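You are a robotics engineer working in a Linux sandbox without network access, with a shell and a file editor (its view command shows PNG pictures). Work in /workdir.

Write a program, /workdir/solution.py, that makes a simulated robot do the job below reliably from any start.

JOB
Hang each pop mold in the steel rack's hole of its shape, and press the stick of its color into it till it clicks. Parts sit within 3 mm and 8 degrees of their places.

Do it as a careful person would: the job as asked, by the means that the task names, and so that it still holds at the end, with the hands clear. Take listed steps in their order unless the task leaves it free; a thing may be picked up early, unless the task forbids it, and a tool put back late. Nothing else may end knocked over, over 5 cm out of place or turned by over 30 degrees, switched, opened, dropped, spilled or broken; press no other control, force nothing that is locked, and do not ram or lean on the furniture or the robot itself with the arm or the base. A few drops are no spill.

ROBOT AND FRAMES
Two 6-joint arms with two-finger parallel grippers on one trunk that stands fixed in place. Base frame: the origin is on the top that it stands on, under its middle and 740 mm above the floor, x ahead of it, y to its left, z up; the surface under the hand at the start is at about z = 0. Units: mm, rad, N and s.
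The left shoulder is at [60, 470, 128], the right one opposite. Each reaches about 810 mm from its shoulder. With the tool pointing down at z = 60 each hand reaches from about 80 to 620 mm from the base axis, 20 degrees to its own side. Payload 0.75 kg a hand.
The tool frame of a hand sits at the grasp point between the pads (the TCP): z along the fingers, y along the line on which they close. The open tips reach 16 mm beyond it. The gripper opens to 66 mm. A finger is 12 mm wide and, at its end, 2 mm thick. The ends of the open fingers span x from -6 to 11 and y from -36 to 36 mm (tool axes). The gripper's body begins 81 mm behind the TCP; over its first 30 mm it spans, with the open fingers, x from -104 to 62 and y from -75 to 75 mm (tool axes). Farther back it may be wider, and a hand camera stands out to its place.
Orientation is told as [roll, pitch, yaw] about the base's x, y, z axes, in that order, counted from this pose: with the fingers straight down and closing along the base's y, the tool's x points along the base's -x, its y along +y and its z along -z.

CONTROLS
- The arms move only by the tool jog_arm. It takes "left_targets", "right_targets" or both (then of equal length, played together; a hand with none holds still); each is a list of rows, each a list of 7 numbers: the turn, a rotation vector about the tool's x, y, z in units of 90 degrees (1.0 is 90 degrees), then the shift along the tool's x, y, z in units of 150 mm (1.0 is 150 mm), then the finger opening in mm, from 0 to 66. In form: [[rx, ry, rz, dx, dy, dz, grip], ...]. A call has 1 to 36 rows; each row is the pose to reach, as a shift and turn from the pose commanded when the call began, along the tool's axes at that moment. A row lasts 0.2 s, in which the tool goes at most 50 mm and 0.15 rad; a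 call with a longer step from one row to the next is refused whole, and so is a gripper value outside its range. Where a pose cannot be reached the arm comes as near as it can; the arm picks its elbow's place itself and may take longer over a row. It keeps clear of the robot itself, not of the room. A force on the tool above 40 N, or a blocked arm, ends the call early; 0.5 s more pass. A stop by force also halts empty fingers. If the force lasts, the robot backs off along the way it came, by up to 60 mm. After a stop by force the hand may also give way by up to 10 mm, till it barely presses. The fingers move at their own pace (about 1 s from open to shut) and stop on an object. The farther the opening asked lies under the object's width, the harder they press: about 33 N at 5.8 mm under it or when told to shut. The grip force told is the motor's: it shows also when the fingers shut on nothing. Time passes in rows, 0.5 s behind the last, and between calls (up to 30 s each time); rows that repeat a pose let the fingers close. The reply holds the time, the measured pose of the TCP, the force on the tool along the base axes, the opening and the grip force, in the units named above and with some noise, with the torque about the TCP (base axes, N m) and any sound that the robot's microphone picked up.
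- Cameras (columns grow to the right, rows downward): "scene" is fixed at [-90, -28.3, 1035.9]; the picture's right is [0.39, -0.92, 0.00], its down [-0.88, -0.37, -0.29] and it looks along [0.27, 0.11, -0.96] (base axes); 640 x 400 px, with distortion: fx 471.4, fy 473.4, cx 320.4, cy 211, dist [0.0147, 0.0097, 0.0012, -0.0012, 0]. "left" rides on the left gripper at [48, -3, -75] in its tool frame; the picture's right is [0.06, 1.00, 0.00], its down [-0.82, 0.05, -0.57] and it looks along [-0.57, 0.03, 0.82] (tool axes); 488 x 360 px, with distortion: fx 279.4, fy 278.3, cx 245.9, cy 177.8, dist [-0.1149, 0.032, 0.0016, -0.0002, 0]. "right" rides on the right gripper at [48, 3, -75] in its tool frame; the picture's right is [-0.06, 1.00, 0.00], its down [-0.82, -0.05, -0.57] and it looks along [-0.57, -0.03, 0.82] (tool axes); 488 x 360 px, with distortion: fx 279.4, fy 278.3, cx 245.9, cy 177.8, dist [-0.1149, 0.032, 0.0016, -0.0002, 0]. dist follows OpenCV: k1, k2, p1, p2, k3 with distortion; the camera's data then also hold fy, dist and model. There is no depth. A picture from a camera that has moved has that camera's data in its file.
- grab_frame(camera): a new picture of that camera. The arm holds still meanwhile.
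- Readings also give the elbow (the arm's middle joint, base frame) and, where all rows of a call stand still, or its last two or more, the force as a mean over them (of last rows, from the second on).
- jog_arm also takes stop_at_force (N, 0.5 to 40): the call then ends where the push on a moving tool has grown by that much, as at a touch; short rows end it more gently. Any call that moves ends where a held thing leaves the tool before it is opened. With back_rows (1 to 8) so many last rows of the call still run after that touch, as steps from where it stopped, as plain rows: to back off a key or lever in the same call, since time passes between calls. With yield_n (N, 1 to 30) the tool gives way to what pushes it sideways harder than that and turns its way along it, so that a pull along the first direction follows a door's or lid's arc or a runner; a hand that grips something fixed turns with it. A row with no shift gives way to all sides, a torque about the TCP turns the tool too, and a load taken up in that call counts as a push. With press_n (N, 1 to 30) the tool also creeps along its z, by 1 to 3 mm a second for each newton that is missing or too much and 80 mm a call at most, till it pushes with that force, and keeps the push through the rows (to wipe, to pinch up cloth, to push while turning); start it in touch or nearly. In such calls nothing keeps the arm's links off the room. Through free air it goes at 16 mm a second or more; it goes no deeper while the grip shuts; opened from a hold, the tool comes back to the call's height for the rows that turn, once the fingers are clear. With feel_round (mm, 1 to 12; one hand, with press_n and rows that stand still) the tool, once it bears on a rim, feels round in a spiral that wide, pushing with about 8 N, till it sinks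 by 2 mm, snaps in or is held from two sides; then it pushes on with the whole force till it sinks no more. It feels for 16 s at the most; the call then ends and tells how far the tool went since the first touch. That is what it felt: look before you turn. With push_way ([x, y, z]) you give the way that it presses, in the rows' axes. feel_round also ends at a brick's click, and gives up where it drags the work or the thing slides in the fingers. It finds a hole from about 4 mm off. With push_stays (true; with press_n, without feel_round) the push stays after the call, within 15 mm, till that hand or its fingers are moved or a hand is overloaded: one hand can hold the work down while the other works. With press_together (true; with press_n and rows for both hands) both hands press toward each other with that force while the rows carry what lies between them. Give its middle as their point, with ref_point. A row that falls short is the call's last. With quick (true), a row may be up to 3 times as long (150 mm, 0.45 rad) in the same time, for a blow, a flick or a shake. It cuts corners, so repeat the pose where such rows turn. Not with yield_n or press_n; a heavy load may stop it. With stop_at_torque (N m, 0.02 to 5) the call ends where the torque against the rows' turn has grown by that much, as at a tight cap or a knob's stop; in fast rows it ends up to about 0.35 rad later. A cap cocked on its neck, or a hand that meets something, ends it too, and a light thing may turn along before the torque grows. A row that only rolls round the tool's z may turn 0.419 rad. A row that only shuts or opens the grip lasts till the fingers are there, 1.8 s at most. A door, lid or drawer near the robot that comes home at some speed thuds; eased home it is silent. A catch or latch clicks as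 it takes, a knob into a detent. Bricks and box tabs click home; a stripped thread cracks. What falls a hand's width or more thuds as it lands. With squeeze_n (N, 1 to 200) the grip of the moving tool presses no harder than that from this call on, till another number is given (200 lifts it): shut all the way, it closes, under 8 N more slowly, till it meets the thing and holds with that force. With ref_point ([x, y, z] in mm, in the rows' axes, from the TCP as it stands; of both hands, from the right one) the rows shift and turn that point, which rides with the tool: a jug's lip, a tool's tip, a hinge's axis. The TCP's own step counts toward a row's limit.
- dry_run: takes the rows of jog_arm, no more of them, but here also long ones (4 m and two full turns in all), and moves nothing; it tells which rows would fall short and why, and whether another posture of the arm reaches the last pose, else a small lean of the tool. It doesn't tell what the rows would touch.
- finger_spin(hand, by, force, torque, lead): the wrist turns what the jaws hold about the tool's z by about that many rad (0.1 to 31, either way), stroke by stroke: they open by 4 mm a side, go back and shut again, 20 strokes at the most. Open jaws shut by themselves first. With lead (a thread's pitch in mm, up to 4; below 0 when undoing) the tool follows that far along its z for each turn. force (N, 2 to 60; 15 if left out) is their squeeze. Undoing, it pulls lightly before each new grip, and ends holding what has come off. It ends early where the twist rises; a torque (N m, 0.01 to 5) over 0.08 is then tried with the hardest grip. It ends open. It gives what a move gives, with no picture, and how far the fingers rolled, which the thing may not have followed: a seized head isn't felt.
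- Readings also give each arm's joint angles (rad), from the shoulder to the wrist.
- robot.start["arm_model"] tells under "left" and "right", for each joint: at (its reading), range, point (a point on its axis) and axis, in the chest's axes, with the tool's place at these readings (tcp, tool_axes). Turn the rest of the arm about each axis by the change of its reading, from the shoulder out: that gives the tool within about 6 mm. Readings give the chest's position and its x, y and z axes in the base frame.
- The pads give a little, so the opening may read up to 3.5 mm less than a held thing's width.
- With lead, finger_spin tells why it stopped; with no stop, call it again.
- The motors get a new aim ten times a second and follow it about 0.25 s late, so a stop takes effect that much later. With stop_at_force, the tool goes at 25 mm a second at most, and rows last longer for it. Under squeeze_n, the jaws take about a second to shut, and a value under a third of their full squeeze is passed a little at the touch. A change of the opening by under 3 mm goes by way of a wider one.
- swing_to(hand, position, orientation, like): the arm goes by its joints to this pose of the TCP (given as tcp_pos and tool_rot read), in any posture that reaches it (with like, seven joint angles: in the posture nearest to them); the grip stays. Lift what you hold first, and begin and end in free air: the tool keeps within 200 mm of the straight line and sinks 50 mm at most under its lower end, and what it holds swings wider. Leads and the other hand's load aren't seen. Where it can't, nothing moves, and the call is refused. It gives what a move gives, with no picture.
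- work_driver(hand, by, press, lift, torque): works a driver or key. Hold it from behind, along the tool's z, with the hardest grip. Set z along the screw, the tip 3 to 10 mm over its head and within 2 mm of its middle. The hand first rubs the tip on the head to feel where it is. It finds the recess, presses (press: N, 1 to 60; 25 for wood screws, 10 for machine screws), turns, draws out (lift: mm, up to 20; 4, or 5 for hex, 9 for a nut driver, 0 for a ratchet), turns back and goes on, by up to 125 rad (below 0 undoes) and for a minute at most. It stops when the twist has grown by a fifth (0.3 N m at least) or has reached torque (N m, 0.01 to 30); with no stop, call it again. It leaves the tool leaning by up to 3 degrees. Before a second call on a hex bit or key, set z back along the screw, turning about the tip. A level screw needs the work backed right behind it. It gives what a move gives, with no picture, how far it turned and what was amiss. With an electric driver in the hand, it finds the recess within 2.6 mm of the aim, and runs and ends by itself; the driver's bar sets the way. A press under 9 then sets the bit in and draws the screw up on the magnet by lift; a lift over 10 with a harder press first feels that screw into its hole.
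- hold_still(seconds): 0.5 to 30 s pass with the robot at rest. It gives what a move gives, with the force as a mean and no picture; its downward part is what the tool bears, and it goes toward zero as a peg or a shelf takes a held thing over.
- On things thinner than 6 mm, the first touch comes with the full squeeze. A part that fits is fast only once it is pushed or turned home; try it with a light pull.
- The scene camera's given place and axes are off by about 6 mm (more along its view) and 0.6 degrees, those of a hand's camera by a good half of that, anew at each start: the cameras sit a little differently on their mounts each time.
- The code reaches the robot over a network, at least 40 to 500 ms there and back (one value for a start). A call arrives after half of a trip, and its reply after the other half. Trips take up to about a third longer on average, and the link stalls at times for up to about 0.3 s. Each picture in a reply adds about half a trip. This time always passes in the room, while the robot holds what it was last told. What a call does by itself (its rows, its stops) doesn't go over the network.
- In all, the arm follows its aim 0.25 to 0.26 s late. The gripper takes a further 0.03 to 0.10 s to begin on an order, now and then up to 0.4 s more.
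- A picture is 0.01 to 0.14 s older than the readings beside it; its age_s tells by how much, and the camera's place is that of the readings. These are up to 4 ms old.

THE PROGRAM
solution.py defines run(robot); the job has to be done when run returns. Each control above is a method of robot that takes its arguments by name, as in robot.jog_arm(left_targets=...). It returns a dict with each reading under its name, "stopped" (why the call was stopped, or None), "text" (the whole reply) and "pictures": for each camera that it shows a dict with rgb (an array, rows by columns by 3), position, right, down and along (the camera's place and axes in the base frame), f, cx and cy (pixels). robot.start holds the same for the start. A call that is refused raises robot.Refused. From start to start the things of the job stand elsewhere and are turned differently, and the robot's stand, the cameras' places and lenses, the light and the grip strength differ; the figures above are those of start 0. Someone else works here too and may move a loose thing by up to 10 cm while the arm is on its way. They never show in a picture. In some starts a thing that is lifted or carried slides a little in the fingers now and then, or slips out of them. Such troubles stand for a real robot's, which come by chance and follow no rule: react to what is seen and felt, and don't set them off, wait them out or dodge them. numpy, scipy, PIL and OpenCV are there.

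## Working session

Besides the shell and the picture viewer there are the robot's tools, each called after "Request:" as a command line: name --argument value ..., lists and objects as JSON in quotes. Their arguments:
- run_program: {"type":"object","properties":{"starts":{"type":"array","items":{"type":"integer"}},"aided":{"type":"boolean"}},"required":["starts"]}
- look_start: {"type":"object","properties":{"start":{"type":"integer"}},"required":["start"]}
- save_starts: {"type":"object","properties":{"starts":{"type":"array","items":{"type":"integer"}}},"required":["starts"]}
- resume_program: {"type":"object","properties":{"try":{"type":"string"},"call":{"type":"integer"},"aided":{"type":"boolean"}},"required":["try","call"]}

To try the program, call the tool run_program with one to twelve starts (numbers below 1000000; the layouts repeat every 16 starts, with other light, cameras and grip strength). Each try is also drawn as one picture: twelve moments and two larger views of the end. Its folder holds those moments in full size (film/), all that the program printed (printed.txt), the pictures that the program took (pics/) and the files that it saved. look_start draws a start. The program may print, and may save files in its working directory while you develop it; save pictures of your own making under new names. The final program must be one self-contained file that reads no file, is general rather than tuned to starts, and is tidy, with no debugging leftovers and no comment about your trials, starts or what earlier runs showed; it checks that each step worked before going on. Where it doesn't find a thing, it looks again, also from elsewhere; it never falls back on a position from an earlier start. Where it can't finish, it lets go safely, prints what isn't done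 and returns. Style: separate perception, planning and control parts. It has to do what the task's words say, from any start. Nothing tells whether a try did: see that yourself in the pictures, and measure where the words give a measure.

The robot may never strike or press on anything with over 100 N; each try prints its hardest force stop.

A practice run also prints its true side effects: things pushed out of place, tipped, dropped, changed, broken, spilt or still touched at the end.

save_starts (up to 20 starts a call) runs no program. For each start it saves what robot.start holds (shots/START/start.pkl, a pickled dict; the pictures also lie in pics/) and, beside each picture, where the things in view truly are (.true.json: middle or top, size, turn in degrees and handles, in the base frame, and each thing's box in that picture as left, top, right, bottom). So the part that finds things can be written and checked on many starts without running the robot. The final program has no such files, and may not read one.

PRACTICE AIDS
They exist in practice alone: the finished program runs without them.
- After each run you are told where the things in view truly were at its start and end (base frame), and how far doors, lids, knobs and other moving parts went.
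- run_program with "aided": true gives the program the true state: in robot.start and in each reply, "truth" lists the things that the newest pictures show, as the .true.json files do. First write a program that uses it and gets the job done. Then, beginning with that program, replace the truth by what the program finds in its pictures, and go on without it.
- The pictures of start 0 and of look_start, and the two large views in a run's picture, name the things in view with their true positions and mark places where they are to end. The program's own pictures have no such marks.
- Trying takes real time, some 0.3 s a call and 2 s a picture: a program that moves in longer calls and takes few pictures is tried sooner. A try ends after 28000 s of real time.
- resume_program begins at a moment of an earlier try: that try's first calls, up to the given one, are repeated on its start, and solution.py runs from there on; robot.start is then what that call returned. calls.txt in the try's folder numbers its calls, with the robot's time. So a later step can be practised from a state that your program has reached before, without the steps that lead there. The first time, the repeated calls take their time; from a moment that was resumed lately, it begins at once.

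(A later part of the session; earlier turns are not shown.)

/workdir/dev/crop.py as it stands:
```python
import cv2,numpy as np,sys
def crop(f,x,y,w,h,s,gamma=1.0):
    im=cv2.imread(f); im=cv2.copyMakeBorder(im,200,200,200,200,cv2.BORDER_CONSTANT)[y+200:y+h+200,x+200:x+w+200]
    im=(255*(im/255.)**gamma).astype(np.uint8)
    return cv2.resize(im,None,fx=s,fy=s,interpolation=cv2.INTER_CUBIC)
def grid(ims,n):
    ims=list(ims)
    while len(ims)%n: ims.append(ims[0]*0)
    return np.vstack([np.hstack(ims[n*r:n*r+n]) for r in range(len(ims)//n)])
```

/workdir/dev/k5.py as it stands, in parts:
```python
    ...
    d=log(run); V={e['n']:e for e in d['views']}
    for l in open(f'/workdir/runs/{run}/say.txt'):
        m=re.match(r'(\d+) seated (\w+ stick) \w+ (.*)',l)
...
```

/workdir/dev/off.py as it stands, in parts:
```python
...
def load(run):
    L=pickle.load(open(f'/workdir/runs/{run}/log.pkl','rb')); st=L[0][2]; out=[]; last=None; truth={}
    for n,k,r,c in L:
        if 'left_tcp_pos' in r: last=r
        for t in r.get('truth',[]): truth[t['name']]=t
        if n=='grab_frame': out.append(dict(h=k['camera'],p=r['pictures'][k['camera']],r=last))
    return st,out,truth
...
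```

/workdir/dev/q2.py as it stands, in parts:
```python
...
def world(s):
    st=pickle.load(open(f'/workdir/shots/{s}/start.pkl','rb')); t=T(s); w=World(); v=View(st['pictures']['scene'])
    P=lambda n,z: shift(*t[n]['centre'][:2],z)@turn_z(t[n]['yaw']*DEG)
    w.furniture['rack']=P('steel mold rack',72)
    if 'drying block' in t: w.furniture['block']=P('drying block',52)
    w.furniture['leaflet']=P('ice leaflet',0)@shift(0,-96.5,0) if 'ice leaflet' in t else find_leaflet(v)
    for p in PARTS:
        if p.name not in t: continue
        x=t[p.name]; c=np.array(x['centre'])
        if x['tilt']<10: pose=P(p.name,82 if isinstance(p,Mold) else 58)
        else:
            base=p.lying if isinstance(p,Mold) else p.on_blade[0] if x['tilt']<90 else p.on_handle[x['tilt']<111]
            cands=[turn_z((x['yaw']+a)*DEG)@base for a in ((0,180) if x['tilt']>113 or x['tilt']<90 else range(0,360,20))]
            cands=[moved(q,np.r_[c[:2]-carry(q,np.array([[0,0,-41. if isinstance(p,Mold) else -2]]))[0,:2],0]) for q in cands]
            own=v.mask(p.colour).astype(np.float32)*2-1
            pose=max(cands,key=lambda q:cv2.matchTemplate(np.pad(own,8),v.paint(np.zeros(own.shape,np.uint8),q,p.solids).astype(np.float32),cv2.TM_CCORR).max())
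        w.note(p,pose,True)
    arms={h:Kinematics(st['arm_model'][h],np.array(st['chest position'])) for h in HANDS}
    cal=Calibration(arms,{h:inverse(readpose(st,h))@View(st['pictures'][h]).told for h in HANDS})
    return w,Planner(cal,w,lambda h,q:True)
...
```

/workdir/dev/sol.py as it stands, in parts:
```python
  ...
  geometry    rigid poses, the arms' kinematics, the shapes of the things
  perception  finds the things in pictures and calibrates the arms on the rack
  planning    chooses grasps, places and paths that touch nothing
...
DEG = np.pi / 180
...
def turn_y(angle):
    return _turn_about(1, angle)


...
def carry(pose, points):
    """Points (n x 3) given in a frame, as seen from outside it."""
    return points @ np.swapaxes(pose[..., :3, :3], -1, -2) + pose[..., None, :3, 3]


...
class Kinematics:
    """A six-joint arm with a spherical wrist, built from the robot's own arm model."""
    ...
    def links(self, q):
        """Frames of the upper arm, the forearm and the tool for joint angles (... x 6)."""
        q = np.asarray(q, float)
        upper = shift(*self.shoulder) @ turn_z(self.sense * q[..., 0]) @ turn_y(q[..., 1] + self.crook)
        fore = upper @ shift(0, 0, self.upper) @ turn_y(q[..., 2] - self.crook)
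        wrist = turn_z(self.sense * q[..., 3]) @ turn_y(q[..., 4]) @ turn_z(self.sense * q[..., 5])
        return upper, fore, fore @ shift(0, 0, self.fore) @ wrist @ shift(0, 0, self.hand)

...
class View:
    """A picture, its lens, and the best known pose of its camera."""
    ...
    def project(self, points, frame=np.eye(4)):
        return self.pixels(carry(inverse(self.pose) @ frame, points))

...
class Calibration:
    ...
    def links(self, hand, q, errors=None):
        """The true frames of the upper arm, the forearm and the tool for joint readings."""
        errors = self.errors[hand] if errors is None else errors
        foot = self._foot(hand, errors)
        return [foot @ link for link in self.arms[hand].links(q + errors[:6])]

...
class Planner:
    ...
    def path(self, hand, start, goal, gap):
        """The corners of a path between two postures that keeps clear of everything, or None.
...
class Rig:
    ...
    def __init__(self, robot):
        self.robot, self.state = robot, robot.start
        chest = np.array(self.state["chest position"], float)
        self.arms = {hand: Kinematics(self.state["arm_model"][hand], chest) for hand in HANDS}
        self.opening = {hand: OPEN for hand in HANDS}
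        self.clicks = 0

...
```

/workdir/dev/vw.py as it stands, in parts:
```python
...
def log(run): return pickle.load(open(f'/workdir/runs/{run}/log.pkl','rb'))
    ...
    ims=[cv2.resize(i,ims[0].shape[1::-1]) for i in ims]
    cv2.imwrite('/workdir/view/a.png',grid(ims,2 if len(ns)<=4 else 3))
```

View /workdir/runs/011_start30/film.png

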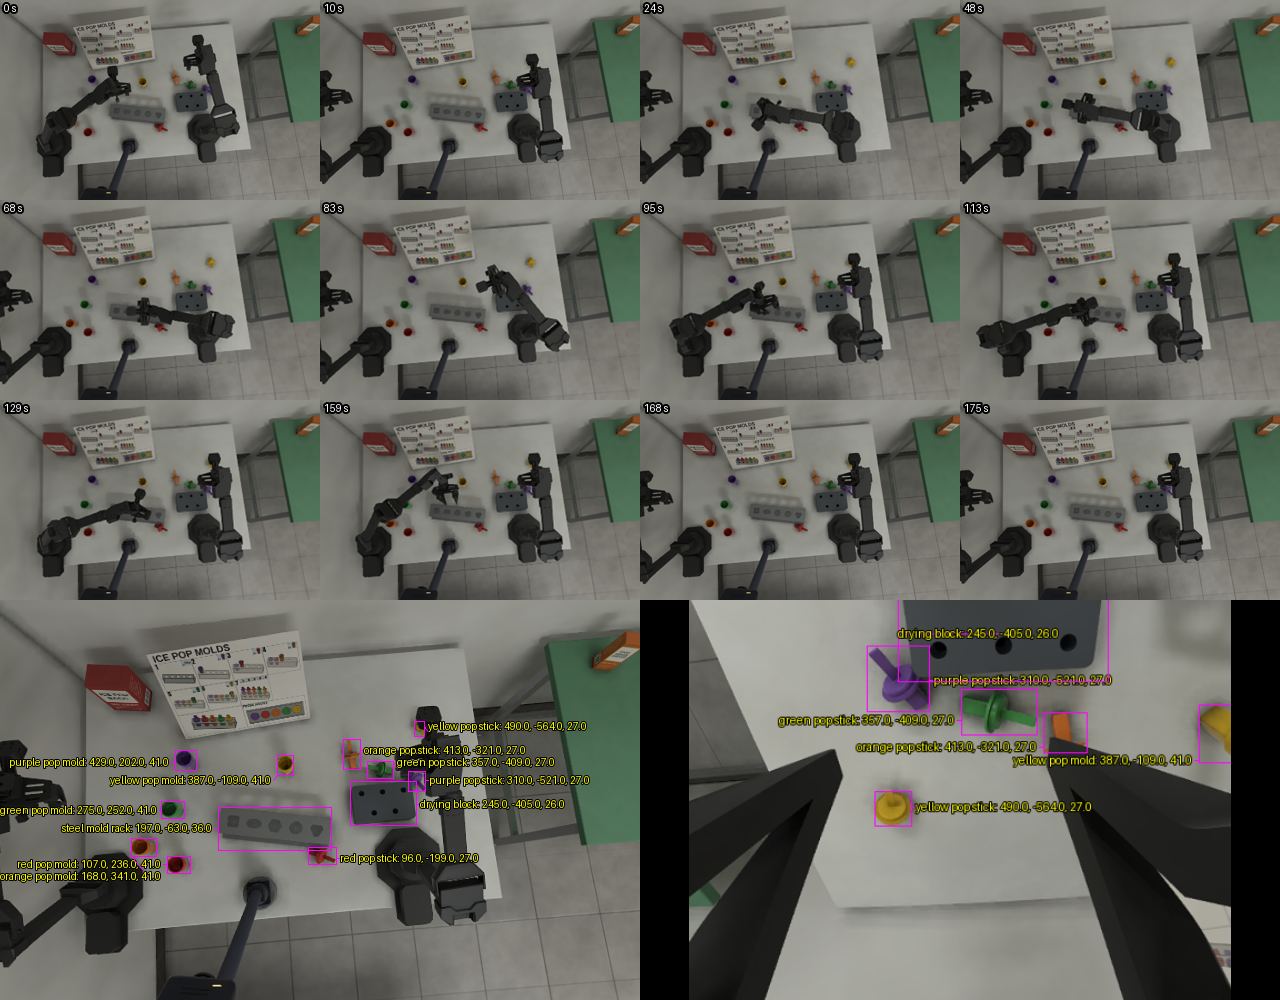

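```bash
cd /workdir/dev; python3 - <<'E'
from vw import *
d=log('011_start30')
for i in (44,47,48):
    e=d['log'][i][2]; print(e['left_elbow'],e['left_joint angles'])
m=d['start']['arm_model']['left']; print(m)
K=Kinematics(m,np.array(d['start']['chest position'])); print(K.crook,K.upper,K.fore,K.hand)
# top-down rectified views of the left part, all layouts
ims=[]
for s in range(16):
    st=pickle.load(open(f'/workdir/shots/{s}/start.pkl','rb')); v=View(st['pictures']['scene'])
    xs=np.arange(800,-200,-3.0); ys=np.arange(1000,250,-3.0)
    P=np.array([[x,y,0] for x in xs for y in ys]); px=v.project(P,np.eye(4)).reshape(len(xs),len(ys),2).astype(np.float32)
    im=cv2.remap(st['pictures']['scene']['rgb'][...,::-1].copy(),px[...,0],px[...,1],cv2.INTER_LINEAR)
    for y in (500,600,700,800):
        c=int((1000-y)/3); cv2.line(im,(c,0),(c,12),(0,0,255),1); cv2.line(im,(c,im.shape[0]-12),(c,im.shape[0]),(0,0,255),1)
    cv2.putText(im,str(s),(4,26),0,0.6,(0,255,255),2)
    ims.append(im)
cv2.imwrite('/workdir/view/a.png',grid(ims,6))
E
```

```text
[-15.0, 475.7, 424.4] [0.045, -0.447, 0.0, 1.716, 0.047, 1.88, 0.01]
[1.6, 519.0, 424.8] [0.679, -0.443, 0.0, 1.71, 0.019, 1.885, 0.038]
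[-11.1, 477.2, 425.2] [0.077, -0.44, 0.0, 1.698, 0.024, 1.887, 0.038]
{'at': [1.10933, 0.67509, 0.0, 0.54524, 0.0014, 1.9443, 1.10113], 'range': [[-3.05433, 3.05433], [-1.81514, 1.22173], [0.0, 0.0], [0.03491, 3.10669], [-3.05433, 3.05433], [-1.8326, 2.19911], [-3.05433, 3.05433]], 'point': [[60.0, 470.0, -48.0], [60.0, 470.0, 0.0], [60.0, 470.0, 0.0], [164.2, 260.5, 197.0], [247.8, 92.3, 265.7], [289.6, 8.2, 300.0], [288.4, 10.3, 195.3]], 'axis': [[0.0, 0.0, -1.0], [0.8954, 0.4452, 0.0], [0.0, 0.0, 0.0], [0.8954, 0.4452, 0.0], [-0.4182, 0.841, -0.3432], [0.8956, 0.4448, -0.0013], [0.0114, -0.0201, 0.9997]], 'slides': [False, False, False, False, False, False, False], 'tcp': [287.4, 12.2, 100.3], 'tool_axes': [[-0.9999, 0.0078, 0.0108], [0.008, 0.9998, 0.02], [-0.0106, 0.0201, -0.9997]]}
0.19590858006334833 305.8707079796952 299.98241615134714 199.75217145252762
```

View /workdir/view/a.png

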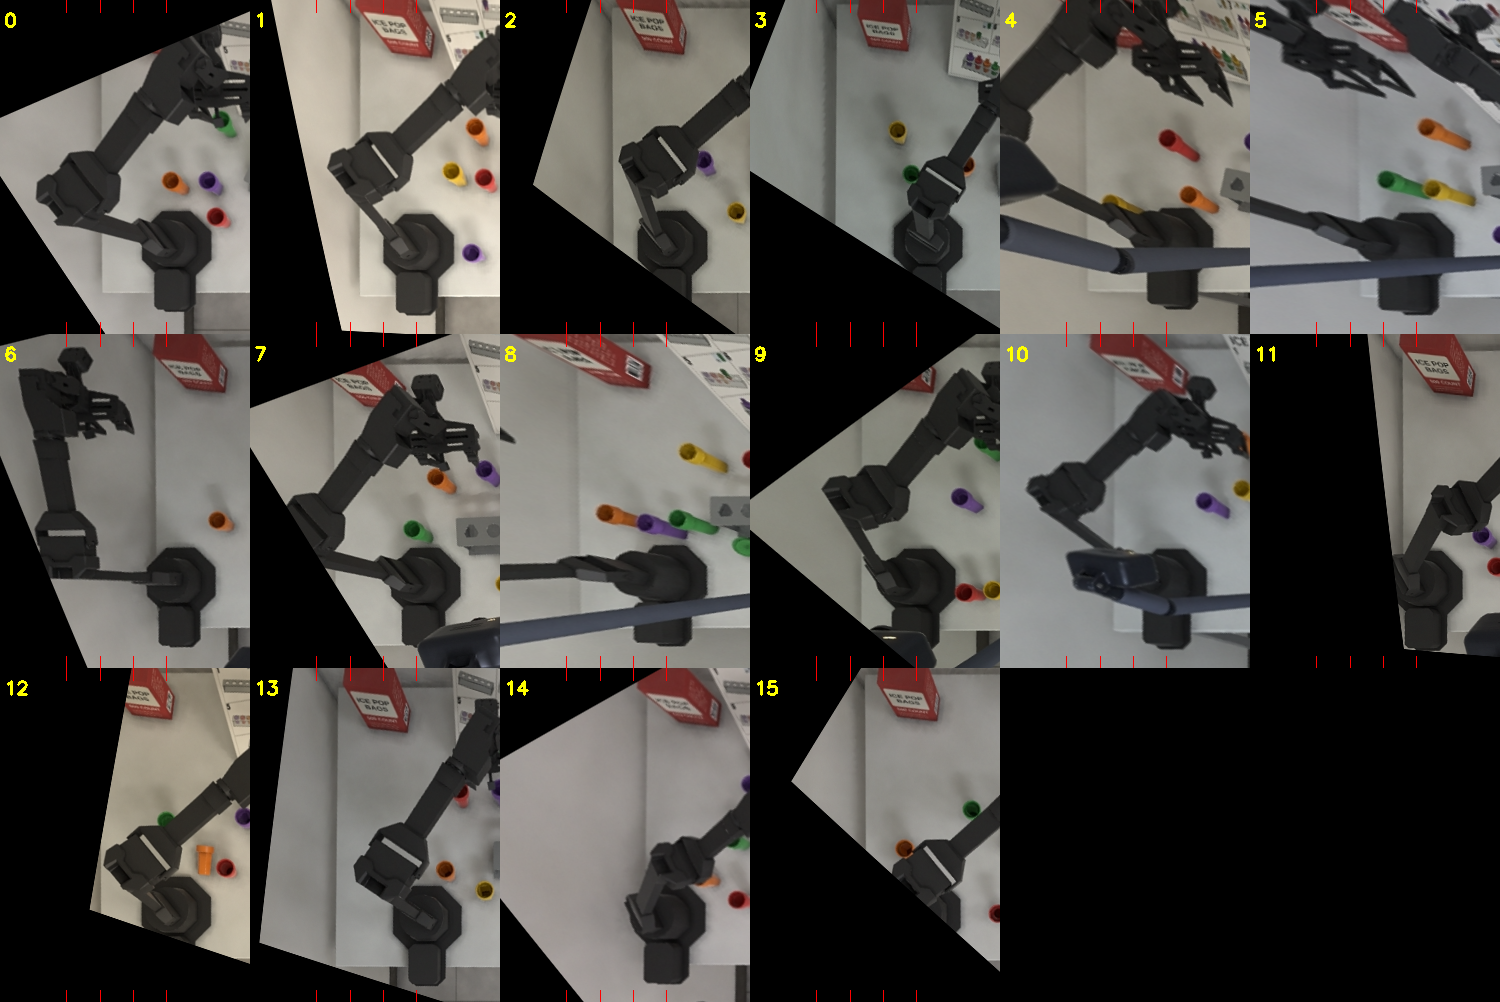

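```bash
cd /workdir/dev; cat > thin.py <<'E'
# make thin logs (no pictures), and list unusual reply lines
import pickle,sys,glob,os,collections
for r in sorted(glob.glob('/workdir/runs/'+sys.argv[1]+'*')):
    if not os.path.exists(r+'/thin.pkl'):
        if not os.path.exists(r+'/log.pkl'): continue
        d=pickle.load(open(r+'/log.pkl','rb'))
        for v in d['views']: v['p']={k:x for k,x in v['p'].items() if k!='rgb'}
        for p in d['start']['pictures'].values(): p.pop('rgb',None)
        pickle.dump(d,open(r+'/thin.pkl','wb'))
    d=pickle.load(open(r+'/thin.pkl','rb'))
    for i,(n,k,e) in enumerate(d['log']):
        if n!='jog_arm': continue
        for l in e['text'].split('\n'):
            if not l.startswith(('left_','right_','time','chest','truth','left joints','right joints','heard','stops so far')) and l.strip() and 'press_n' not in k:
                print(os.path.basename(r),i+1,l[:170])
E
python3 thin.py 011; df -h /workdir | tail -1
```

```text
011_start20 192 left hand out of reach, approached as far as the arm can: row 2 (row 2: the arm would meet the robot's body; short by 7.0 mm and 0.0 rad)
011_start20 193 left hand out of reach, approached as far as the arm can: row 1 (row 1: the arm would meet the robot's body; short by 7.0 mm and 0.035 rad)
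011_start20 194 left hand out of reach, approached as far as the arm can: row 1 (row 1: the arm would meet the robot's body; short by 6.0 mm and 0.035 rad)
011_start20 207 left hand out of reach, approached as far as the arm can: row 2 (row 2: the arm would meet the robot's body; short by 7.0 mm and 0.0 rad)
011_start27 62 the left upper arm leant on something, up to 36 N
011_start27 62 hardest press of base, trunk or arm so far: 36 N
011_start27 65 the left upper arm leant on something, up to 35 N
011_start27 65 hardest press of base, trunk or arm so far: 36 N
011_start27 67 hardest press of base, trunk or arm so far: 36 N
011_start27 68 hardest press of base, trunk or arm so far: 36 N
011_start27 70 hardest press of base, trunk or arm so far: 36 N
011_start27 71 hardest press of base, trunk or arm so far: 36 N
011_start27 72 hardest press of base, trunk or arm so far: 36 N
011_start27 73 hardest press of base, trunk or arm so far: 36 N
011_start27 74 hardest press of base, trunk or arm so far: 36 N
011_start27 75 hardest press of base, trunk or arm so far: 36 N
011_start27 76 hardest press of base, trunk or arm so far: 36 N
011_start27 77 hardest press of base, trunk or arm so far: 36 N
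011_start27 78 hardest press of base, trunk or arm so far: 36 N
011_start27 79 hardest press of base, trunk or arm so far: 36 N
011_start27 80 hardest press of base, trunk or arm so far: 36 N
011_start27 81 hardest press of base, trunk or arm so far: 36 N
011_start27 82 hardest press of base, trunk or arm so far: 36 N
011_start27 83 hardest press of base, trunk or arm so far: 36 N
011_start27 84 hardest press of base, trunk or arm so far: 36 N
011_start27 85 hardest press of base, trunk or arm so far: 36 N
011_start27 86 hardest press of base, trunk or arm so far: 36 N
011_start27 87 hardest press of base, trunk or arm so far: 36 N
011_start27 88 hardest press of base, trunk or arm so far: 36 N
011_start27 90 hardest press of base, trunk or arm so far: 36 N
011_start27 94 hardest press of base, trunk or arm so far: 36 N
011_start27 96 hardest press of base, trunk or arm so far: 36 N
011_start27 98 hardest press of base, trunk or arm so far: 36 N
011_start27 99 hardest press of base, trunk or arm so far: 36 N
011_start27 100 hardest press of base, trunk or arm so far: 36 N
011_start27 101 hardest press of base, trunk or arm so far: 36 N
011_start27 102 hardest press of base, trunk or arm so far: 36 N
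011_start27 103 hardest press of base, trunk or arm so far: 36 N
011_start27 104 the left upper arm leant on something, up to 15 N
011_start27 104 hardest press of base, trunk or arm so far: 36 N
011_start27 107 the left upper arm leant on something, up to 14 N
011_start27 107 hardest press of base, trunk or arm so far: 36 N
011_start27 108 hardest press of base, trunk or arm so far: 36 N
011_start27 110 hardest press of base, trunk or arm so far: 36 N
011_start27 112 hardest press of base, trunk or arm so far: 36 N
011_start27 113 hardest press of base, trunk or arm so far: 36 N
011_start27 114 hardest press of base, trunk or arm so far: 36 N
011_start27 115 hardest press of base, trunk or arm so far: 36 N
011_start27 116 hardest press of base, trunk or arm so far: 36 N
011_start27 117 hardest press of base, trunk or arm so far: 36 N
011_start27 118 hardest press of base, trunk or arm so far: 36 N
011_start27 119 hardest press of base, trunk or arm so far: 36 N
011_start27 120 hardest press of base, trunk or arm so far: 36 N
011_start27 121 hardest press of base, trunk or arm so far: 36 N
011_start27 122 hardest press of base, trunk or arm so far: 36 N
011_start27 123 hardest press of base, trunk or arm so far: 36 N
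011_start27 124 hardest press of base, trunk or arm so far: 36 N
011_start27 125 hardest press of base, trunk or arm so far: 36 N
011_start27 126 hardest press of base, trunk or arm so far: 36 N
011_start27 127 hardest press of base, trunk or arm so far: 36 N
011_start27 128 hardest press of base, trunk or arm so far: 36 N
011_start27 129 hardest press of base, trunk or arm so far: 36 N
011_start27 131 hardest press of base, trunk or arm so far: 36 N
011_start27 135 hardest press of base, trunk or arm so far: 36 N
011_start27 136 hardest press of base, trunk or arm so far: 36 N
011_start27 137 hardest press of base, trunk or arm so far: 36 N
011_start27 139 hardest press of base, trunk or arm so far: 36 N
011_start27 140 hardest press of base, trunk or arm so far: 36 N
011_start27 142 hardest press of base, trunk or arm so far: 36 N
011_start27 143 hardest press of base, trunk or arm so far: 36 N
011_start27 144 hardest press of base, trunk or arm so far: 36 N
011_start27 145 hardest press of base, trunk or arm so far: 36 N
011_start27 146 hardest press of base, trunk or arm so far: 36 N
011_start27 147 hardest press of base, trunk or arm so far: 36 N
011_start27 148 hardest press of base, trunk or arm so far: 36 N
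011_start27 151 hardest press of base, trunk or arm so far: 36 N
011_start27 153 hardest press of base, trunk or arm so far: 36 N
011_start27 155 hardest press of base, trunk or arm so far: 36 N
011_start27 156 hardest press of base, trunk or arm so far: 36 N
011_start27 157 hardest press of base, trunk or arm so far: 36 N
011_start27 158 hardest press of base, trunk or arm so far: 36 N
011_start27 159 hardest press of base, trunk or arm so far: 36 N
011_start27 160 hardest press of base, trunk or arm so far: 36 N
011_start27 161 hardest press of base, trunk or arm so far: 36 N
011_start27 162 hardest press of base, trunk or arm so far: 36 N
011_start27 163 hardest press of base, trunk or arm so far: 36 N
011_start27 164 hardest press of base, trunk or arm so far: 36 N
011_start27 165 hardest press of base, trunk or arm so far: 36 N
011_start27 166 hardest press of base, trunk or arm so far: 36 N
011_start27 168 hardest press of base, trunk or arm so far: 36 N
011_start27 169 hardest press of base, trunk or arm so far: 36 N
011_start27 173 hardest press of base, trunk or arm so far: 36 N
011_start27 175 hardest press of base, trunk or arm so far: 36 N
011_start27 176 hardest press of base, trunk or arm so far: 36 N
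011_start27 177 hardest press of base, trunk or arm so far: 36 N
011_start27 179 hardest press of base, trunk or arm so far: 36 N
011_start27 180 hardest press of base, trunk or arm so far: 36 N
011_start27 181 hardest press of base, trunk or arm so far: 36 N
011_start27 182 hardest press of base, trunk or arm so far: 36 N
011_start27 183 hardest press of base, trunk or arm so far: 36 N
011_start27 184 hardest press of base, trunk or arm so far: 36 N
011_start27 185 hardest press of base, trunk or arm so far: 36 N
011_start27 186 hardest press of base, trunk or arm so far: 36 N
011_start27 187 hardest press of base, trunk or arm so far: 36 N
011_start27 188 hardest press of base, trunk or arm so far: 36 N
011_start27 191 hardest press of base, trunk or arm so far: 36 N
011_start27 192 hardest press of base, trunk or arm so far: 36 N
011_start27 194 hardest press of base, trunk or arm so far: 36 N
011_start27 195 hardest press of base, trunk or arm so far: 36 N
011_start27 197 hardest press of base, trunk or arm so far: 36 N
011_start27 198 hardest press of base, trunk or arm so far: 36 N
011_start27 199 hardest press of base, trunk or arm so far: 36 N
011_start27 200 hardest press of base, trunk or arm so far: 36 N
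011_start27 201 hardest press of base, trunk or arm so far: 36 N
011_start27 202 hardest press of base, trunk or arm so far: 36 N
011_start27 203 hardest press of base, trunk or arm so far: 36 N
011_start27 204 hardest press of base, trunk or arm so far: 36 N
011_start27 205 hardest press of base, trunk or arm so far: 36 N
011_start27 206 hardest press of base, trunk or arm so far: 36 N
011_start27 207 hardest press of base, trunk or arm so far: 36 N
011_start27 208 hardest press of base, trunk or arm so far: 36 N
011_start27 209 hardest press of base, trunk or arm so far: 36 N
011_start27 210 hardest press of base, trunk or arm so far: 36 N
011_start27 211 hardest press of base, trunk or arm so far: 36 N
011_start27 212 hardest press of base, trunk or arm so far: 36 N
011_start27 213 hardest press of base, trunk or arm so far: 36 N
011_start27 214 hardest press of base, trunk or arm so far: 36 N
011_start27 215 hardest press of base, trunk or arm so far: 36 N
011_start27 216 hardest press of base, trunk or arm so far: 36 N
011_start27 217 hardest press of base, trunk or arm so far: 36 N
011_start27 218 hardest press of base, trunk or arm so far: 36 N
011_start27 219 hardest press of base, trunk or arm so far: 36 N
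011_start27 221 hardest press of base, trunk or arm so far: 36 N
011_start27 225 hardest press of base, trunk or arm so far: 36 N
011_start27 226 hardest press of base, trunk or arm so far: 36 N
011_start27 227 hardest press of base, trunk or arm so far: 36 N
011_start27 229 hardest press of base, trunk or arm so far: 36 N
011_start27 230 hardest press of base, trunk or arm so far: 36 N
011_start27 231 hardest press of base, trunk or arm so far: 36 N
011_start27 233 hardest press of base, trunk or arm so far: 36 N
011_start27 234 hardest press of base, trunk or arm so far: 36 N
011_start27 235 hardest press of base, trunk or arm so far: 36 N
011_start27 236 hardest press of base, trunk or arm so far: 36 N
011_start27 237 hardest press of base, trunk or arm so far: 36 N
011_start27 240 hardest press of base, trunk or arm so far: 36 N
011_start27 242 hardest press of base, trunk or arm so far: 36 N
011_start27 244 hardest press of base, trunk or arm so far: 36 N
011_start27 245 hardest press of base, trunk or arm so far: 36 N
011_start27 246 hardest press of base, trunk or arm so far: 36 N
011_start27 247 hardest press of base, trunk or arm so far: 36 N
011_start27 248 hardest press of base, trunk or arm so far: 36 N
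011_start27 249 hardest press of base, trunk or arm so far: 36 N
011_start27 250 hardest press of base, trunk or arm so far: 36 N
011_start27 251 hardest press of base, trunk or arm so far: 36 N
011_start27 252 hardest press of base, trunk or arm so far: 36 N
011_start27 253 hardest press of base, trunk or arm so far: 36 N
011_start27 254 hardest press of base, trunk or arm so far: 36 N
011_start27 256 hardest press of base, trunk or arm so far: 36 N
011_start27 260 hardest press of base, trunk or arm so far: 36 N
011_start27 262 hardest press of base, trunk or arm so far: 36 N
011_start27 263 hardest press of base, trunk or arm so far: 36 N
011_start27 264 hardest press of base, trunk or arm so far: 36 N
011_start27 266 hardest press of base, trunk or arm so far: 36 N
011_start27 267 hardest press of base, trunk or arm so far: 36 N
011_start27 268 hardest press of base, trunk or arm so far: 36 N
011_start27 269 hardest press of base, trunk or arm so far: 36 N
011_start27 270 hardest press of base, trunk or arm so far: 36 N
011_start27 271 hardest press of base, trunk or arm so far: 36 N
011_start27 272 hardest press of base, trunk or arm so far: 36 N
011_start27 275 hardest press of base, trunk or arm so far: 36 N
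011_start27 276 hardest press of base, trunk or arm so far: 36 N
011_start27 278 hardest press of base, trunk or arm so far: 36 N
011_start27 279 hardest press of base, trunk or arm so far: 36 N
011_start27 280 hardest press of base, trunk or arm so far: 36 N
011_start27 281 hardest press of base, trunk or arm so far: 36 N
011_start27 282 hardest press of base, trunk or arm so far: 36 N
011_start27 283 hardest press of base, trunk or arm so far: 36 N
011_start27 284 hardest press of base, trunk or arm so far: 36 N
011_start27 285 hardest press of base, trunk or arm so far: 36 N
011_start27 286 hardest press of base, trunk or arm so far: 36 N
011_start27 290 hardest press of base, trunk or arm so far: 36 N
011_start27 292 hardest press of base, trunk or arm so far: 36 N
011_start27 293 hardest press of base, trunk or arm so far: 36 N
011_start27 294 hardest press of base, trunk or arm so far: 36 N
011_start27 296 hardest press of base, trunk or arm so far: 36 N
011_start27 297 hardest press of base, trunk or arm so far: 36 N
011_start27 298 hardest press of base, trunk or arm so far: 36 N
011_start27 299 hardest press of base, trunk or arm so far: 36 N
011_start27 300 hardest press of base, trunk or arm so far: 36 N
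011_start27 301 hardest press of base, trunk or arm so far: 36 N
011_start27 304 hardest press of base, trunk or arm so far: 36 N
011_start27 305 hardest press of base, trunk or arm so far: 36 N
011_start27 307 hardest press of base, trunk or arm so far: 36 N
011_start27 308 hardest press of base, trunk or arm so far: 36 N
011_start27 309 hardest press of base, trunk or arm so far: 36 N
011_start27 310 hardest press of base, trunk or arm so far: 36 N
011_start27 311 hardest press of base, trunk or arm so far: 36 N
011_start27 312 hardest press of base, trunk or arm so far: 36 N
011_start27 313 hardest press of base, trunk or arm so far: 36 N
011_start27 314 hardest press of base, trunk or arm so far: 36 N
011_start27 315 hardest press of base, trunk or arm so far: 36 N
011_start27 316 hardest press of base, trunk or arm so far: 36 N
011_start27 317 hardest press of base, trunk or arm so far: 36 N
011_start27 318 hardest press of base, trunk or arm so far: 36 N
011_start27 322 hardest press of base, trunk or arm so far: 36 N
011_start27 323 hardest press of base, trunk or arm so far: 36 N
011_start27 325 hardest press of base, trunk or arm so far: 36 N
011_start27 326 hardest press of base, trunk or arm so far: 36 N
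011_start27 328 hardest press of base, trunk or arm so far: 36 N
011_start27 329 hardest press of base, trunk or arm so far: 36 N
011_start27 330 hardest press of base, trunk or arm so far: 36 N
011_start27 331 hardest press of base, trunk or arm so far: 36 N
011_start27 332 hardest press of base, trunk or arm so far: 36 N
011_start27 333 hardest press of base, trunk or arm so far: 36 N
011_start27 334 hardest press of base, trunk or arm so far: 36 N
011_start27 335 hardest press of base, trunk or arm so far: 36 N
011_start27 338 hardest press of base, trunk or arm so far: 36 N
011_start27 339 hardest press of base, trunk or arm so far: 36 N
011_start27 341 hardest press of base, trunk or arm so far: 36 N
011_start27 343 hardest press of base, trunk or arm so far: 36 N
011_start27 344 hardest press of base, trunk or arm so far: 36 N
011_start27 345 hardest press of base, trunk or arm so far: 36 N
011_start27 346 hardest press of base, trunk or arm so far: 36 N
011_start27 347 hardest press of base, trunk or arm so far: 36 N
011_start27 348 hardest press of base, trunk or arm so far: 36 N
011_start27 349 hardest press of base, trunk or arm so far: 36 N
< truncated lines 227-245 >
... hardest press of base, trunk or arm so far: 36 N
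011_start27 380 hardest press of base, trunk or arm so far: 36 N
011_start27 381 hardest press of base, trunk or arm so far: 36 N
011_start27 382 hardest press of base, trunk or arm so far: 36 N
011_start27 383 hardest press of base, trunk or arm so far: 36 N
011_start27 384 hardest press of base, trunk or arm so far: 36 N
011_start27 385 hardest press of base, trunk or arm so far: 36 N
011_start27 386 hardest press of base, trunk or arm so far: 36 N
011_start27 387 hardest press of base, trunk or arm so far: 36 N
011_start27 391 hardest press of base, trunk or arm so far: 36 N
011_start27 393 hardest press of base, trunk or arm so far: 36 N
011_start27 394 hardest press of base, trunk or arm so far: 36 N
011_start27 395 hardest press of base, trunk or arm so far: 36 N
011_start27 397 hardest press of base, trunk or arm so far: 36 N
011_start27 398 hardest press of base, trunk or arm so far: 36 N
011_start27 399 hardest press of base, trunk or arm so far: 36 N
011_start27 400 hardest press of base, trunk or arm so far: 36 N
011_start27 401 hardest press of base, trunk or arm so far: 36 N
011_start27 402 hardest press of base, trunk or arm so far: 36 N
011_start27 403 hardest press of base, trunk or arm so far: 36 N
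011_start27 406 hardest press of base, trunk or arm so far: 36 N
011_start27 408 hardest press of base, trunk or arm so far: 36 N
011_start27 410 hardest press of base, trunk or arm so far: 36 N
011_start27 411 hardest press of base, trunk or arm so far: 36 N
011_start27 412 hardest press of base, trunk or arm so far: 36 N
011_start27 413 hardest press of base, trunk or arm so far: 36 N
011_start27 414 hardest press of base, trunk or arm so far: 36 N
011_start27 415 hardest press of base, trunk or arm so far: 36 N
011_start27 416 hardest press of base, trunk or arm so far: 36 N
011_start27 417 hardest press of base, trunk or arm so far: 36 N
011_start27 418 hardest press of base, trunk or arm so far: 36 N
011_start27 419 hardest press of base, trunk or arm so far: 36 N
011_start27 422 hardest press of base, trunk or arm so far: 36 N
011_start27 423 hardest press of base, trunk or arm so far: 36 N
011_start27 424 hardest press of base, trunk or arm so far: 36 N
011_start27 425 hardest press of base, trunk or arm so far: 36 N
011_start27 427 hardest press of base, trunk or arm so far: 36 N
011_start27 428 hardest press of base, trunk or arm so far: 36 N
011_start27 429 hardest press of base, trunk or arm so far: 36 N
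011_start27 433 hardest press of base, trunk or arm so far: 36 N
011_start27 434 hardest press of base, trunk or arm so far: 36 N
011_start27 436 hardest press of base, trunk or arm so far: 36 N
011_start27 437 hardest press of base, trunk or arm so far: 36 N
011_start27 439 hardest press of base, trunk or arm so far: 36 N
011_start27 440 hardest press of base, trunk or arm so far: 36 N
011_start27 441 hardest press of base, trunk or arm so far: 36 N
011_start27 442 hardest press of base, trunk or arm so far: 36 N
011_start27 443 hardest press of base, trunk or arm so far: 36 N
011_start27 444 hardest press of base, trunk or arm so far: 36 N
011_start27 445 hardest press of base, trunk or arm so far: 36 N
011_start27 448 hardest press of base, trunk or arm so far: 36 N
011_start27 449 hardest press of base, trunk or arm so far: 36 N
011_start27 451 hardest press of base, trunk or arm so far: 36 N
011_start27 452 hardest press of base, trunk or arm so far: 36 N
011_start27 453 hardest press of base, trunk or arm so far: 36 N
011_start27 454 hardest press of base, trunk or arm so far: 36 N
011_start27 455 hardest press of base, trunk or arm so far: 36 N
011_start27 456 hardest press of base, trunk or arm so far: 36 N
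011_start27 457 hardest press of base, trunk or arm so far: 36 N
011_start27 458 hardest press of base, trunk or arm so far: 36 N
011_start27 459 hardest press of base, trunk or arm so far: 36 N
011_start27 460 hardest press of base, trunk or arm so far: 36 N
011_start27 464 hardest press of base, trunk or arm so far: 36 N
011_start27 466 hardest press of base, trunk or arm so far: 36 N
011_start27 467 hardest press of base, trunk or arm so far: 36 N
011_start27 468 hardest press of base, trunk or arm so far: 36 N
011_start27 470 hardest press of base, trunk or arm so far: 36 N
011_start27 471 hardest press of base, trunk or arm so far: 36 N
011_start27 472 hardest press of base, trunk or arm so far: 36 N
011_start27 473 hardest press of base, trunk or arm so far: 36 N
011_start27 474 hardest press of base, trunk or arm so far: 36 N
011_start27 477 hardest press of base, trunk or arm so far: 36 N
011_start27 479 hardest press of base, trunk or arm so far: 36 N
011_start27 481 hardest press of base, trunk or arm so far: 36 N
011_start27 482 hardest press of base, trunk or arm so far: 36 N
011_start27 483 hardest press of base, trunk or arm so far: 36 N
011_start27 484 hardest press of base, trunk or arm so far: 36 N
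011_start27 485 hardest press of base, trunk or arm so far: 36 N
011_start27 486 hardest press of base, trunk or arm so far: 36 N
011_start27 487 hardest press of base, trunk or arm so far: 36 N
011_start27 488 hardest press of base, trunk or arm so far: 36 N
011_start27 489 hardest press of base, trunk or arm so far: 36 N
011_start27 490 hardest press of base, trunk or arm so far: 36 N
011_start27 491 hardest press of base, trunk or arm so far: 36 N
011_start27 492 hardest press of base, trunk or arm so far: 36 N
011_start27 493 hardest press of base, trunk or arm so far: 36 N
011_start27 494 hardest press of base, trunk or arm so far: 36 N
011_start27 497 hardest press of base, trunk or arm so far: 36 N
011_start27 498 hardest press of base, trunk or arm so far: 36 N
011_start27 499 hardest press of base, trunk or arm so far: 36 N
011_start27 500 hardest press of base, trunk or arm so far: 36 N
011_start27 502 hardest press of base, trunk or arm so far: 36 N
011_start27 506 hardest press of base, trunk or arm so far: 36 N
011_start27 507 hardest press of base, trunk or arm so far: 36 N
011_start27 509 hardest press of base, trunk or arm so far: 36 N
011_start27 510 hardest press of base, trunk or arm so far: 36 N
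011_start27 511 hardest press of base, trunk or arm so far: 36 N
011_start27 513 hardest press of base, trunk or arm so far: 36 N
011_start27 514 hardest press of base, trunk or arm so far: 36 N
011_start27 515 hardest press of base, trunk or arm so far: 36 N
011_start27 516 hardest press of base, trunk or arm so far: 36 N
011_start27 517 hardest press of base, trunk or arm so far: 36 N
011_start27 520 hardest press of base, trunk or arm so far: 36 N
011_start27 521 hardest press of base, trunk or arm so far: 36 N
011_start27 523 hardest press of base, trunk or arm so far: 36 N
011_start27 524 hardest press of base, trunk or arm so far: 36 N
011_start27 525 hardest press of base, trunk or arm so far: 36 N
011_start27 526 hardest press of base, trunk or arm so far: 36 N
011_start27 527 hardest press of base, trunk or arm so far: 36 N
011_start27 528 hardest press of base, trunk or arm so far: 36 N
011_start27 529 hardest press of base, trunk or arm so far: 36 N
011_start27 530 hardest press of base, trunk or arm so far: 36 N
011_start27 531 hardest press of base, trunk or arm so far: 36 N
011_start27 535 hardest press of base, trunk or arm so far: 36 N
011_start27 537 hardest press of base, trunk or arm so far: 36 N
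011_start27 538 hardest press of base, trunk or arm so far: 36 N
011_start27 539 hardest press of base, trunk or arm so far: 36 N
011_start27 541 hardest press of base, trunk or arm so far: 36 N
011_start27 542 hardest press of base, trunk or arm so far: 36 N
011_start27 543 hardest press of base, trunk or arm so far: 36 N
011_start27 544 hardest press of base, trunk or arm so far: 36 N
011_start27 545 hardest press of base, trunk or arm so far: 36 N
011_start27 546 hardest press of base, trunk or arm so far: 36 N
011_start27 549 hardest press of base, trunk or arm so far: 36 N
011_start27 550 hardest press of base, trunk or arm so far: 36 N
011_start27 552 hardest press of base, trunk or arm so far: 36 N
011_start27 554 hardest press of base, trunk or arm so far: 36 N
011_start27 555 hardest press of base, trunk or arm so far: 36 N
011_start27 556 hardest press of base, trunk or arm so far: 36 N
011_start27 557 hardest press of base, trunk or arm so far: 36 N
011_start27 558 hardest press of base, trunk or arm so far: 36 N
011_start27 559 hardest press of base, trunk or arm so far: 36 N
011_start27 560 hardest press of base, trunk or arm so far: 36 N
011_start27 561 hardest press of base, trunk or arm so far: 36 N
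011_start27 562 hardest press of base, trunk or arm so far: 36 N
011_start27 563 hardest press of base, trunk or arm so far: 36 N
011_start27 564 hardest press of base, trunk or arm so far: 36 N
011_start27 567 hardest press of base, trunk or arm so far: 36 N
011_start27 568 hardest press of base, trunk or arm so far: 36 N
011_start27 569 hardest press of base, trunk or arm so far: 36 N
011_start27 570 hardest press of base, trunk or arm so far: 36 N
011_start27 572 hardest press of base, trunk or arm so far: 36 N
011_start27 576 hardest press of base, trunk or arm so far: 36 N
011_start27 577 hardest press of base, trunk or arm so far: 36 N
011_start27 579 hardest press of base, trunk or arm so far: 36 N
011_start27 580 hardest press of base, trunk or arm so far: 36 N
011_start27 582 hardest press of base, trunk or arm so far: 36 N
011_start27 583 hardest press of base, trunk or arm so far: 36 N
011_start27 584 hardest press of base, trunk or arm so far: 36 N
011_start27 585 hardest press of base, trunk or arm so far: 36 N
011_start27 586 hardest press of base, trunk or arm so far: 36 N
011_start27 587 hardest press of base, trunk or arm so far: 36 N
011_start27 588 hardest press of base, trunk or arm so far: 36 N
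011_start27 591 hardest press of base, trunk or arm so far: 36 N
011_start27 593 hardest press of base, trunk or arm so far: 36 N
011_start27 594 hardest press of base, trunk or arm so far: 36 N
011_start27 595 hardest press of base, trunk or arm so far: 36 N
011_start27 596 hardest press of base, trunk or arm so far: 36 N
011_start27 597 hardest press of base, trunk or arm so far: 36 N
011_start27 598 hardest press of base, trunk or arm so far: 36 N
011_start27 599 hardest press of base, trunk or arm so far: 36 N
011_start27 600 hardest press of base, trunk or arm so far: 36 N
011_start27 604 hardest press of base, trunk or arm so far: 36 N
011_start27 606 hardest press of base, trunk or arm so far: 36 N
011_start27 607 hardest press of base, trunk or arm so far: 36 N
011_start27 608 hardest press of base, trunk or arm so far: 36 N
011_start27 610 hardest press of base, trunk or arm so far: 36 N
011_start27 611 hardest press of base, trunk or arm so far: 36 N
011_start27 612 hardest press of base, trunk or arm so far: 36 N
011_start27 613 hardest press of base, trunk or arm so far: 36 N
011_start27 614 hardest press of base, trunk or arm so far: 36 N
011_start27 615 hardest press of base, trunk or arm so far: 36 N
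011_start27 616 hardest press of base, trunk or arm so far: 36 N
011_start27 619 hardest press of base, trunk or arm so far: 36 N
011_start27 621 hardest press of base, trunk or arm so far: 36 N
011_start27 622 hardest press of base, trunk or arm so far: 36 N
011_start27 623 hardest press of base, trunk or arm so far: 36 N
011_start27 624 hardest press of base, trunk or arm so far: 36 N
011_start27 625 hardest press of base, trunk or arm so far: 36 N
011_start27 626 hardest press of base, trunk or arm so far: 36 N
011_start27 627 hardest press of base, trunk or arm so far: 36 N
011_start27 628 hardest press of base, trunk or arm so far: 36 N
011_start27 632 hardest press of base, trunk or arm so far: 36 N
011_start27 633 hardest press of base, trunk or arm so far: 36 N
011_start27 635 hardest press of base, trunk or arm so far: 36 N
011_start27 636 hardest press of base, trunk or arm so far: 36 N
011_start27 637 hardest press of base, trunk or arm so far: 36 N
011_start27 639 hardest press of base, trunk or arm so far: 36 N
011_start27 640 hardest press of base, trunk or arm so far: 36 N
011_start27 641 hardest press of base, trunk or arm so far: 36 N
011_start27 642 hardest press of base, trunk or arm so far: 36 N
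011_start27 643 hardest press of base, trunk or arm so far: 36 N
011_start27 644 hardest press of base, trunk or arm so far: 36 N
011_start27 647 hardest press of base, trunk or arm so far: 36 N
011_start27 648 hardest press of base, trunk or arm so far: 36 N
011_start27 649 hardest press of base, trunk or arm so far: 36 N
011_start27 651 hardest press of base, trunk or arm so far: 36 N
011_start27 653 hardest press of base, trunk or arm so far: 36 N
011_start27 654 hardest press of base, trunk or arm so far: 36 N
011_start27 655 hardest press of base, trunk or arm so far: 36 N
011_start27 656 hardest press of base, trunk or arm so far: 36 N
011_start27 657 hardest press of base, trunk or arm so far: 36 N
011_start27 658 hardest press of base, trunk or arm so far: 36 N
011_start27 659 hardest press of base, trunk or arm so far: 36 N
011_start27 660 hardest press of base, trunk or arm so far: 36 N
011_start27 661 hardest press of base, trunk or arm so far: 36 N
011_start27 662 hardest press of base, trunk or arm so far: 36 N
011_start27 663 hardest press of base, trunk or arm so far: 36 N
011_start27 664 hardest press of base, trunk or arm so far: 36 N
011_start27 665 hardest press of base, trunk or arm so far: 36 N
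011_start27 666 hardest press of base, trunk or arm so far: 36 N
011_start27 667 hardest press of base, trunk or arm so far: 36 N
011_start27 670 hardest press of base, trunk or arm so far: 36 N
011_start27 671 hardest press of base, trunk or arm so far: 36 N
011_start27 672 hardest press of base, trunk or arm so far: 36 N
011_start27 673 hardest press of base, trunk or arm so far: 36 N
011_start27 675 hardest press of base, trunk or arm so far: 36 N
011_start27 676 hardest press of base, trunk or arm so far: 36 N
011_start27 678 hardest press of base, trunk or arm so far: 36 N
011_start27 680 hardest press of base, trunk or arm so far: 36 N
011_start27 681 hardest press of base, trunk or arm so far: 36 N
011_start27 683 hardest press of base, trunk or arm so far: 36 N
011_start27 685 hardest press of base, trunk or arm so far: 36 N
011_start27 687 hardest press of base, trunk or arm so far: 36 N
011_start30 48 the left upper arm leant on something, up to 19 N
011_start30 48 stopped in row 8 (left hand): the arm was blocked (upper arm on something outside); the commanded pose is now the measured one
011_start30 49 the left upper arm leant on something, up to 5 N
011_start31 598 stopped in row 9 (right hand): the held thing left the tool; the commanded pose is now the measured one
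/dev/vda        252G  4.2G   78G   6% /
```

```bash
cd /workdir; grep -H -E "SETBACK|not seated|not found|refind|REACH|lay down|real" runs/011_*/say.txt | sed 's#runs/011_##; s#/say.txt##' | cut -c1-200
```

```text
start17:417 SETBACK orange stick Setback('the orange stick has slid in the fingers')
start17:424 SETBACK orange stick Setback('the orange stick has slid in the fingers')
start17:653 real 1534 cpu 82 sim 1276.8 placed 10
start18:55 not found purple mold [ 158.  -168.4   82. ]
start18:64 SETBACK purple mold Setback('the purple mold is not where it was')
start18:664 real 1685 cpu 76 sim 1513.6 placed 10
start19:716 real 1812 cpu 93 sim 1551.1 placed 10
start20:192 REACH ["left hand out of reach, approached as far as the arm can: row 2 (row 2: the arm would meet the robot's body; short by 7.0 mm and 0.0 rad)"]
start20:193 REACH ["left hand out of reach, approached as far as the arm can: row 1 (row 1: the arm would meet the robot's body; short by 7.0 mm and 0.035 rad)"]
start20:194 REACH ["left hand out of reach, approached as far as the arm can: row 1 (row 1: the arm would meet the robot's body; short by 6.0 mm and 0.035 rad)"]
start20:196 SETBACK yellow mold Setback('the fingers did not get round the yellow mold')
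start20:207 REACH ["left hand out of reach, approached as far as the arm can: row 2 (row 2: the arm would meet the robot's body; short by 7.0 mm and 0.0 rad)"]
start20:592 real 1225 cpu 57 sim 1072.6 placed 10
start22:80 SETBACK purple mold Setback('the purple mold met something on its way down')
start22:671 real 1533 cpu 86 sim 1201.8 placed 10
start24:59 not found purple stick [199.5 451.8  25.8]
start24:687 real 1625 cpu 111 sim 1329.0 placed 10
start25:96 not found red mold [ 138.4 -205.6  134. ]
start25:504 SETBACK green stick Impasse('there is no way to take the green stick')
start25:730 SETBACK green stick Impasse('there is no way to take the green stick')
start25:768 SETBACK green stick Impasse('there is no way to take the green stick')
start25:782 real 1583 cpu 100 sim 1240.9 placed 9
start26:660 real 1492 cpu 70 sim 1240.1 placed 10
start27:688 real 1547 cpu 87 sim 1276.8 placed 10
start29:756 real 1673 cpu 120 sim 1351.9 placed 10
start30:50 real 189 cpu 15 sim 175.1 placed 0
start31:386 SETBACK red stick Setback('the red stick met something on its way down')
start31:395 SETBACK red stick Setback('the red stick met something on its way down')
start31:397 lay down red stick [  70.  -135.    23.9]
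start31:598 SETBACK green stick Setback('the right arm was stopped: stopped in row 9 (right hand): the held thing left the tool; the commanded pose is now the measured one')
start31:602 SETBACK None Setback('the green stick is not in the fingers')
start31:786 real 1909 cpu 122 sim 1519.6 placed 10
```

```bash
cd /workdir/dev; sed -i "s/'heard','stops so far')/'heard','stops so far','hardest press')/" thin.py; python3 thin.py 010 | head -20; python3 - <<'E'
from off import *
np.set_printoptions(precision=2,suppress=True,linewidth=200)
for run in ('011_start27','011_start30','011_start22'):
    d=pickle.load(open(f'/workdir/runs/{run}/thin.pkl','rb'))
    K=Kinematics(d['start']['arm_model']['left'],np.array(d['start']['chest position']))
    err=d['errors']['left']
    rows=[]
    for i,(n,k,e) in enumerate(d['log']):
        if n=='jog_arm' and 'left_targets' in k:
            q=np.array(e['left_joint angles'])[Kinematics.JOINTS]+err[:6]
            up=K.links(q)[0]@turn_y(-K.crook)
            c=carry(up,np.array([[0,0,300.]]))[0]
            rows.append((c[1],i+1,q[0],q[1],up[1,1],up[1,0],'leant' in e['text']))
    rows.sort(reverse=True)
    print(run,err[:3]/DEG)
    for r in rows[:7]: print('  ',np.round(r[:6],2),r[6])
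    for r in rows[7:]:
        if r[6]: print('  *',np.round(r[:6],2),r[6])
E
```

```text
010_start5 1136 left hand out of reach, approached as far as the arm can: row 24 (row 24: the arm would meet the robot's body; short by 6.0 mm and 0.0 rad)
010_start7 247 right hand out of reach, approached as far as the arm can: row 2 (row 2: the arm would meet the robot's body; short by 3.0 mm and 0.0 rad)
010_start7 248 right hand out of reach, approached as far as the arm can: row 1 (row 1: the arm would meet the robot's body; short by 3.0 mm and 0.017 rad)
010_start7 249 right hand out of reach, approached as far as the arm can: row 1 (row 1: the arm would meet the robot's body; short by 3.0 mm and 0.017 rad)
010_start7 250 right hand out of reach, approached as far as the arm can: row 1 (row 1: the arm would meet the robot's body; short by 3.0 mm and 0.017 rad)
010_start7 519 stopped in row 8 (left hand): the held thing left the tool; the commanded pose is now the measured one
011_start27 [-0.35 -0.07 -0.35]
   [580.97 104.     1.42  -0.38   0.15  -0.92] True
   [578.76  94.     1.42  -0.38   0.15  -0.92] False
   [566.54  52.     1.    -0.39   0.54  -0.78] False
   [566.25  62.     0.99  -0.39   0.55  -0.77] True
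   [565.03  96.     1.42  -0.33   0.15  -0.94] False
   [556.59  98.     1.42  -0.3    0.15  -0.95] False
   [556.57  54.     0.99  -0.35   0.55  -0.79] False
  * [381.14  65.     1.32   0.31   0.25  -0.92] True
  * [365.27 107.     1.15   0.39   0.41  -0.84] True
011_start30 [0.49 0.05 0.  ]
   [551.46  48.     0.69  -0.44   0.77  -0.57] True
   [480.89  49.     0.09  -0.44   1.    -0.08] True
   [479.47   1.     0.07  -0.44   1.    -0.07] False
   [476.92  45.     0.05  -0.45   1.    -0.05] False
   [392.16  28.     1.34   0.27   0.23  -0.94] False
   [392.06  41.     1.42   0.27   0.15  -0.95] False
   [386.03  30.     1.29   0.3    0.28  -0.92] False
011_start22 [-0.4   0.17 -0.34]
   [575.15 104.     1.39  -0.36   0.18  -0.92] False
   [564.07 113.     1.37  -0.33   0.19  -0.93] False
   [550.01 106.     1.37  -0.28   0.19  -0.94] False
   [538.91 109.     1.37  -0.24   0.19  -0.95] False
   [538.91 108.     1.37  -0.24   0.19  -0.95] False
   [529.99 112.     1.37  -0.21   0.2   -0.96] False
   [529.99 111.     1.37  -0.21   0.2   -0.96] False
```

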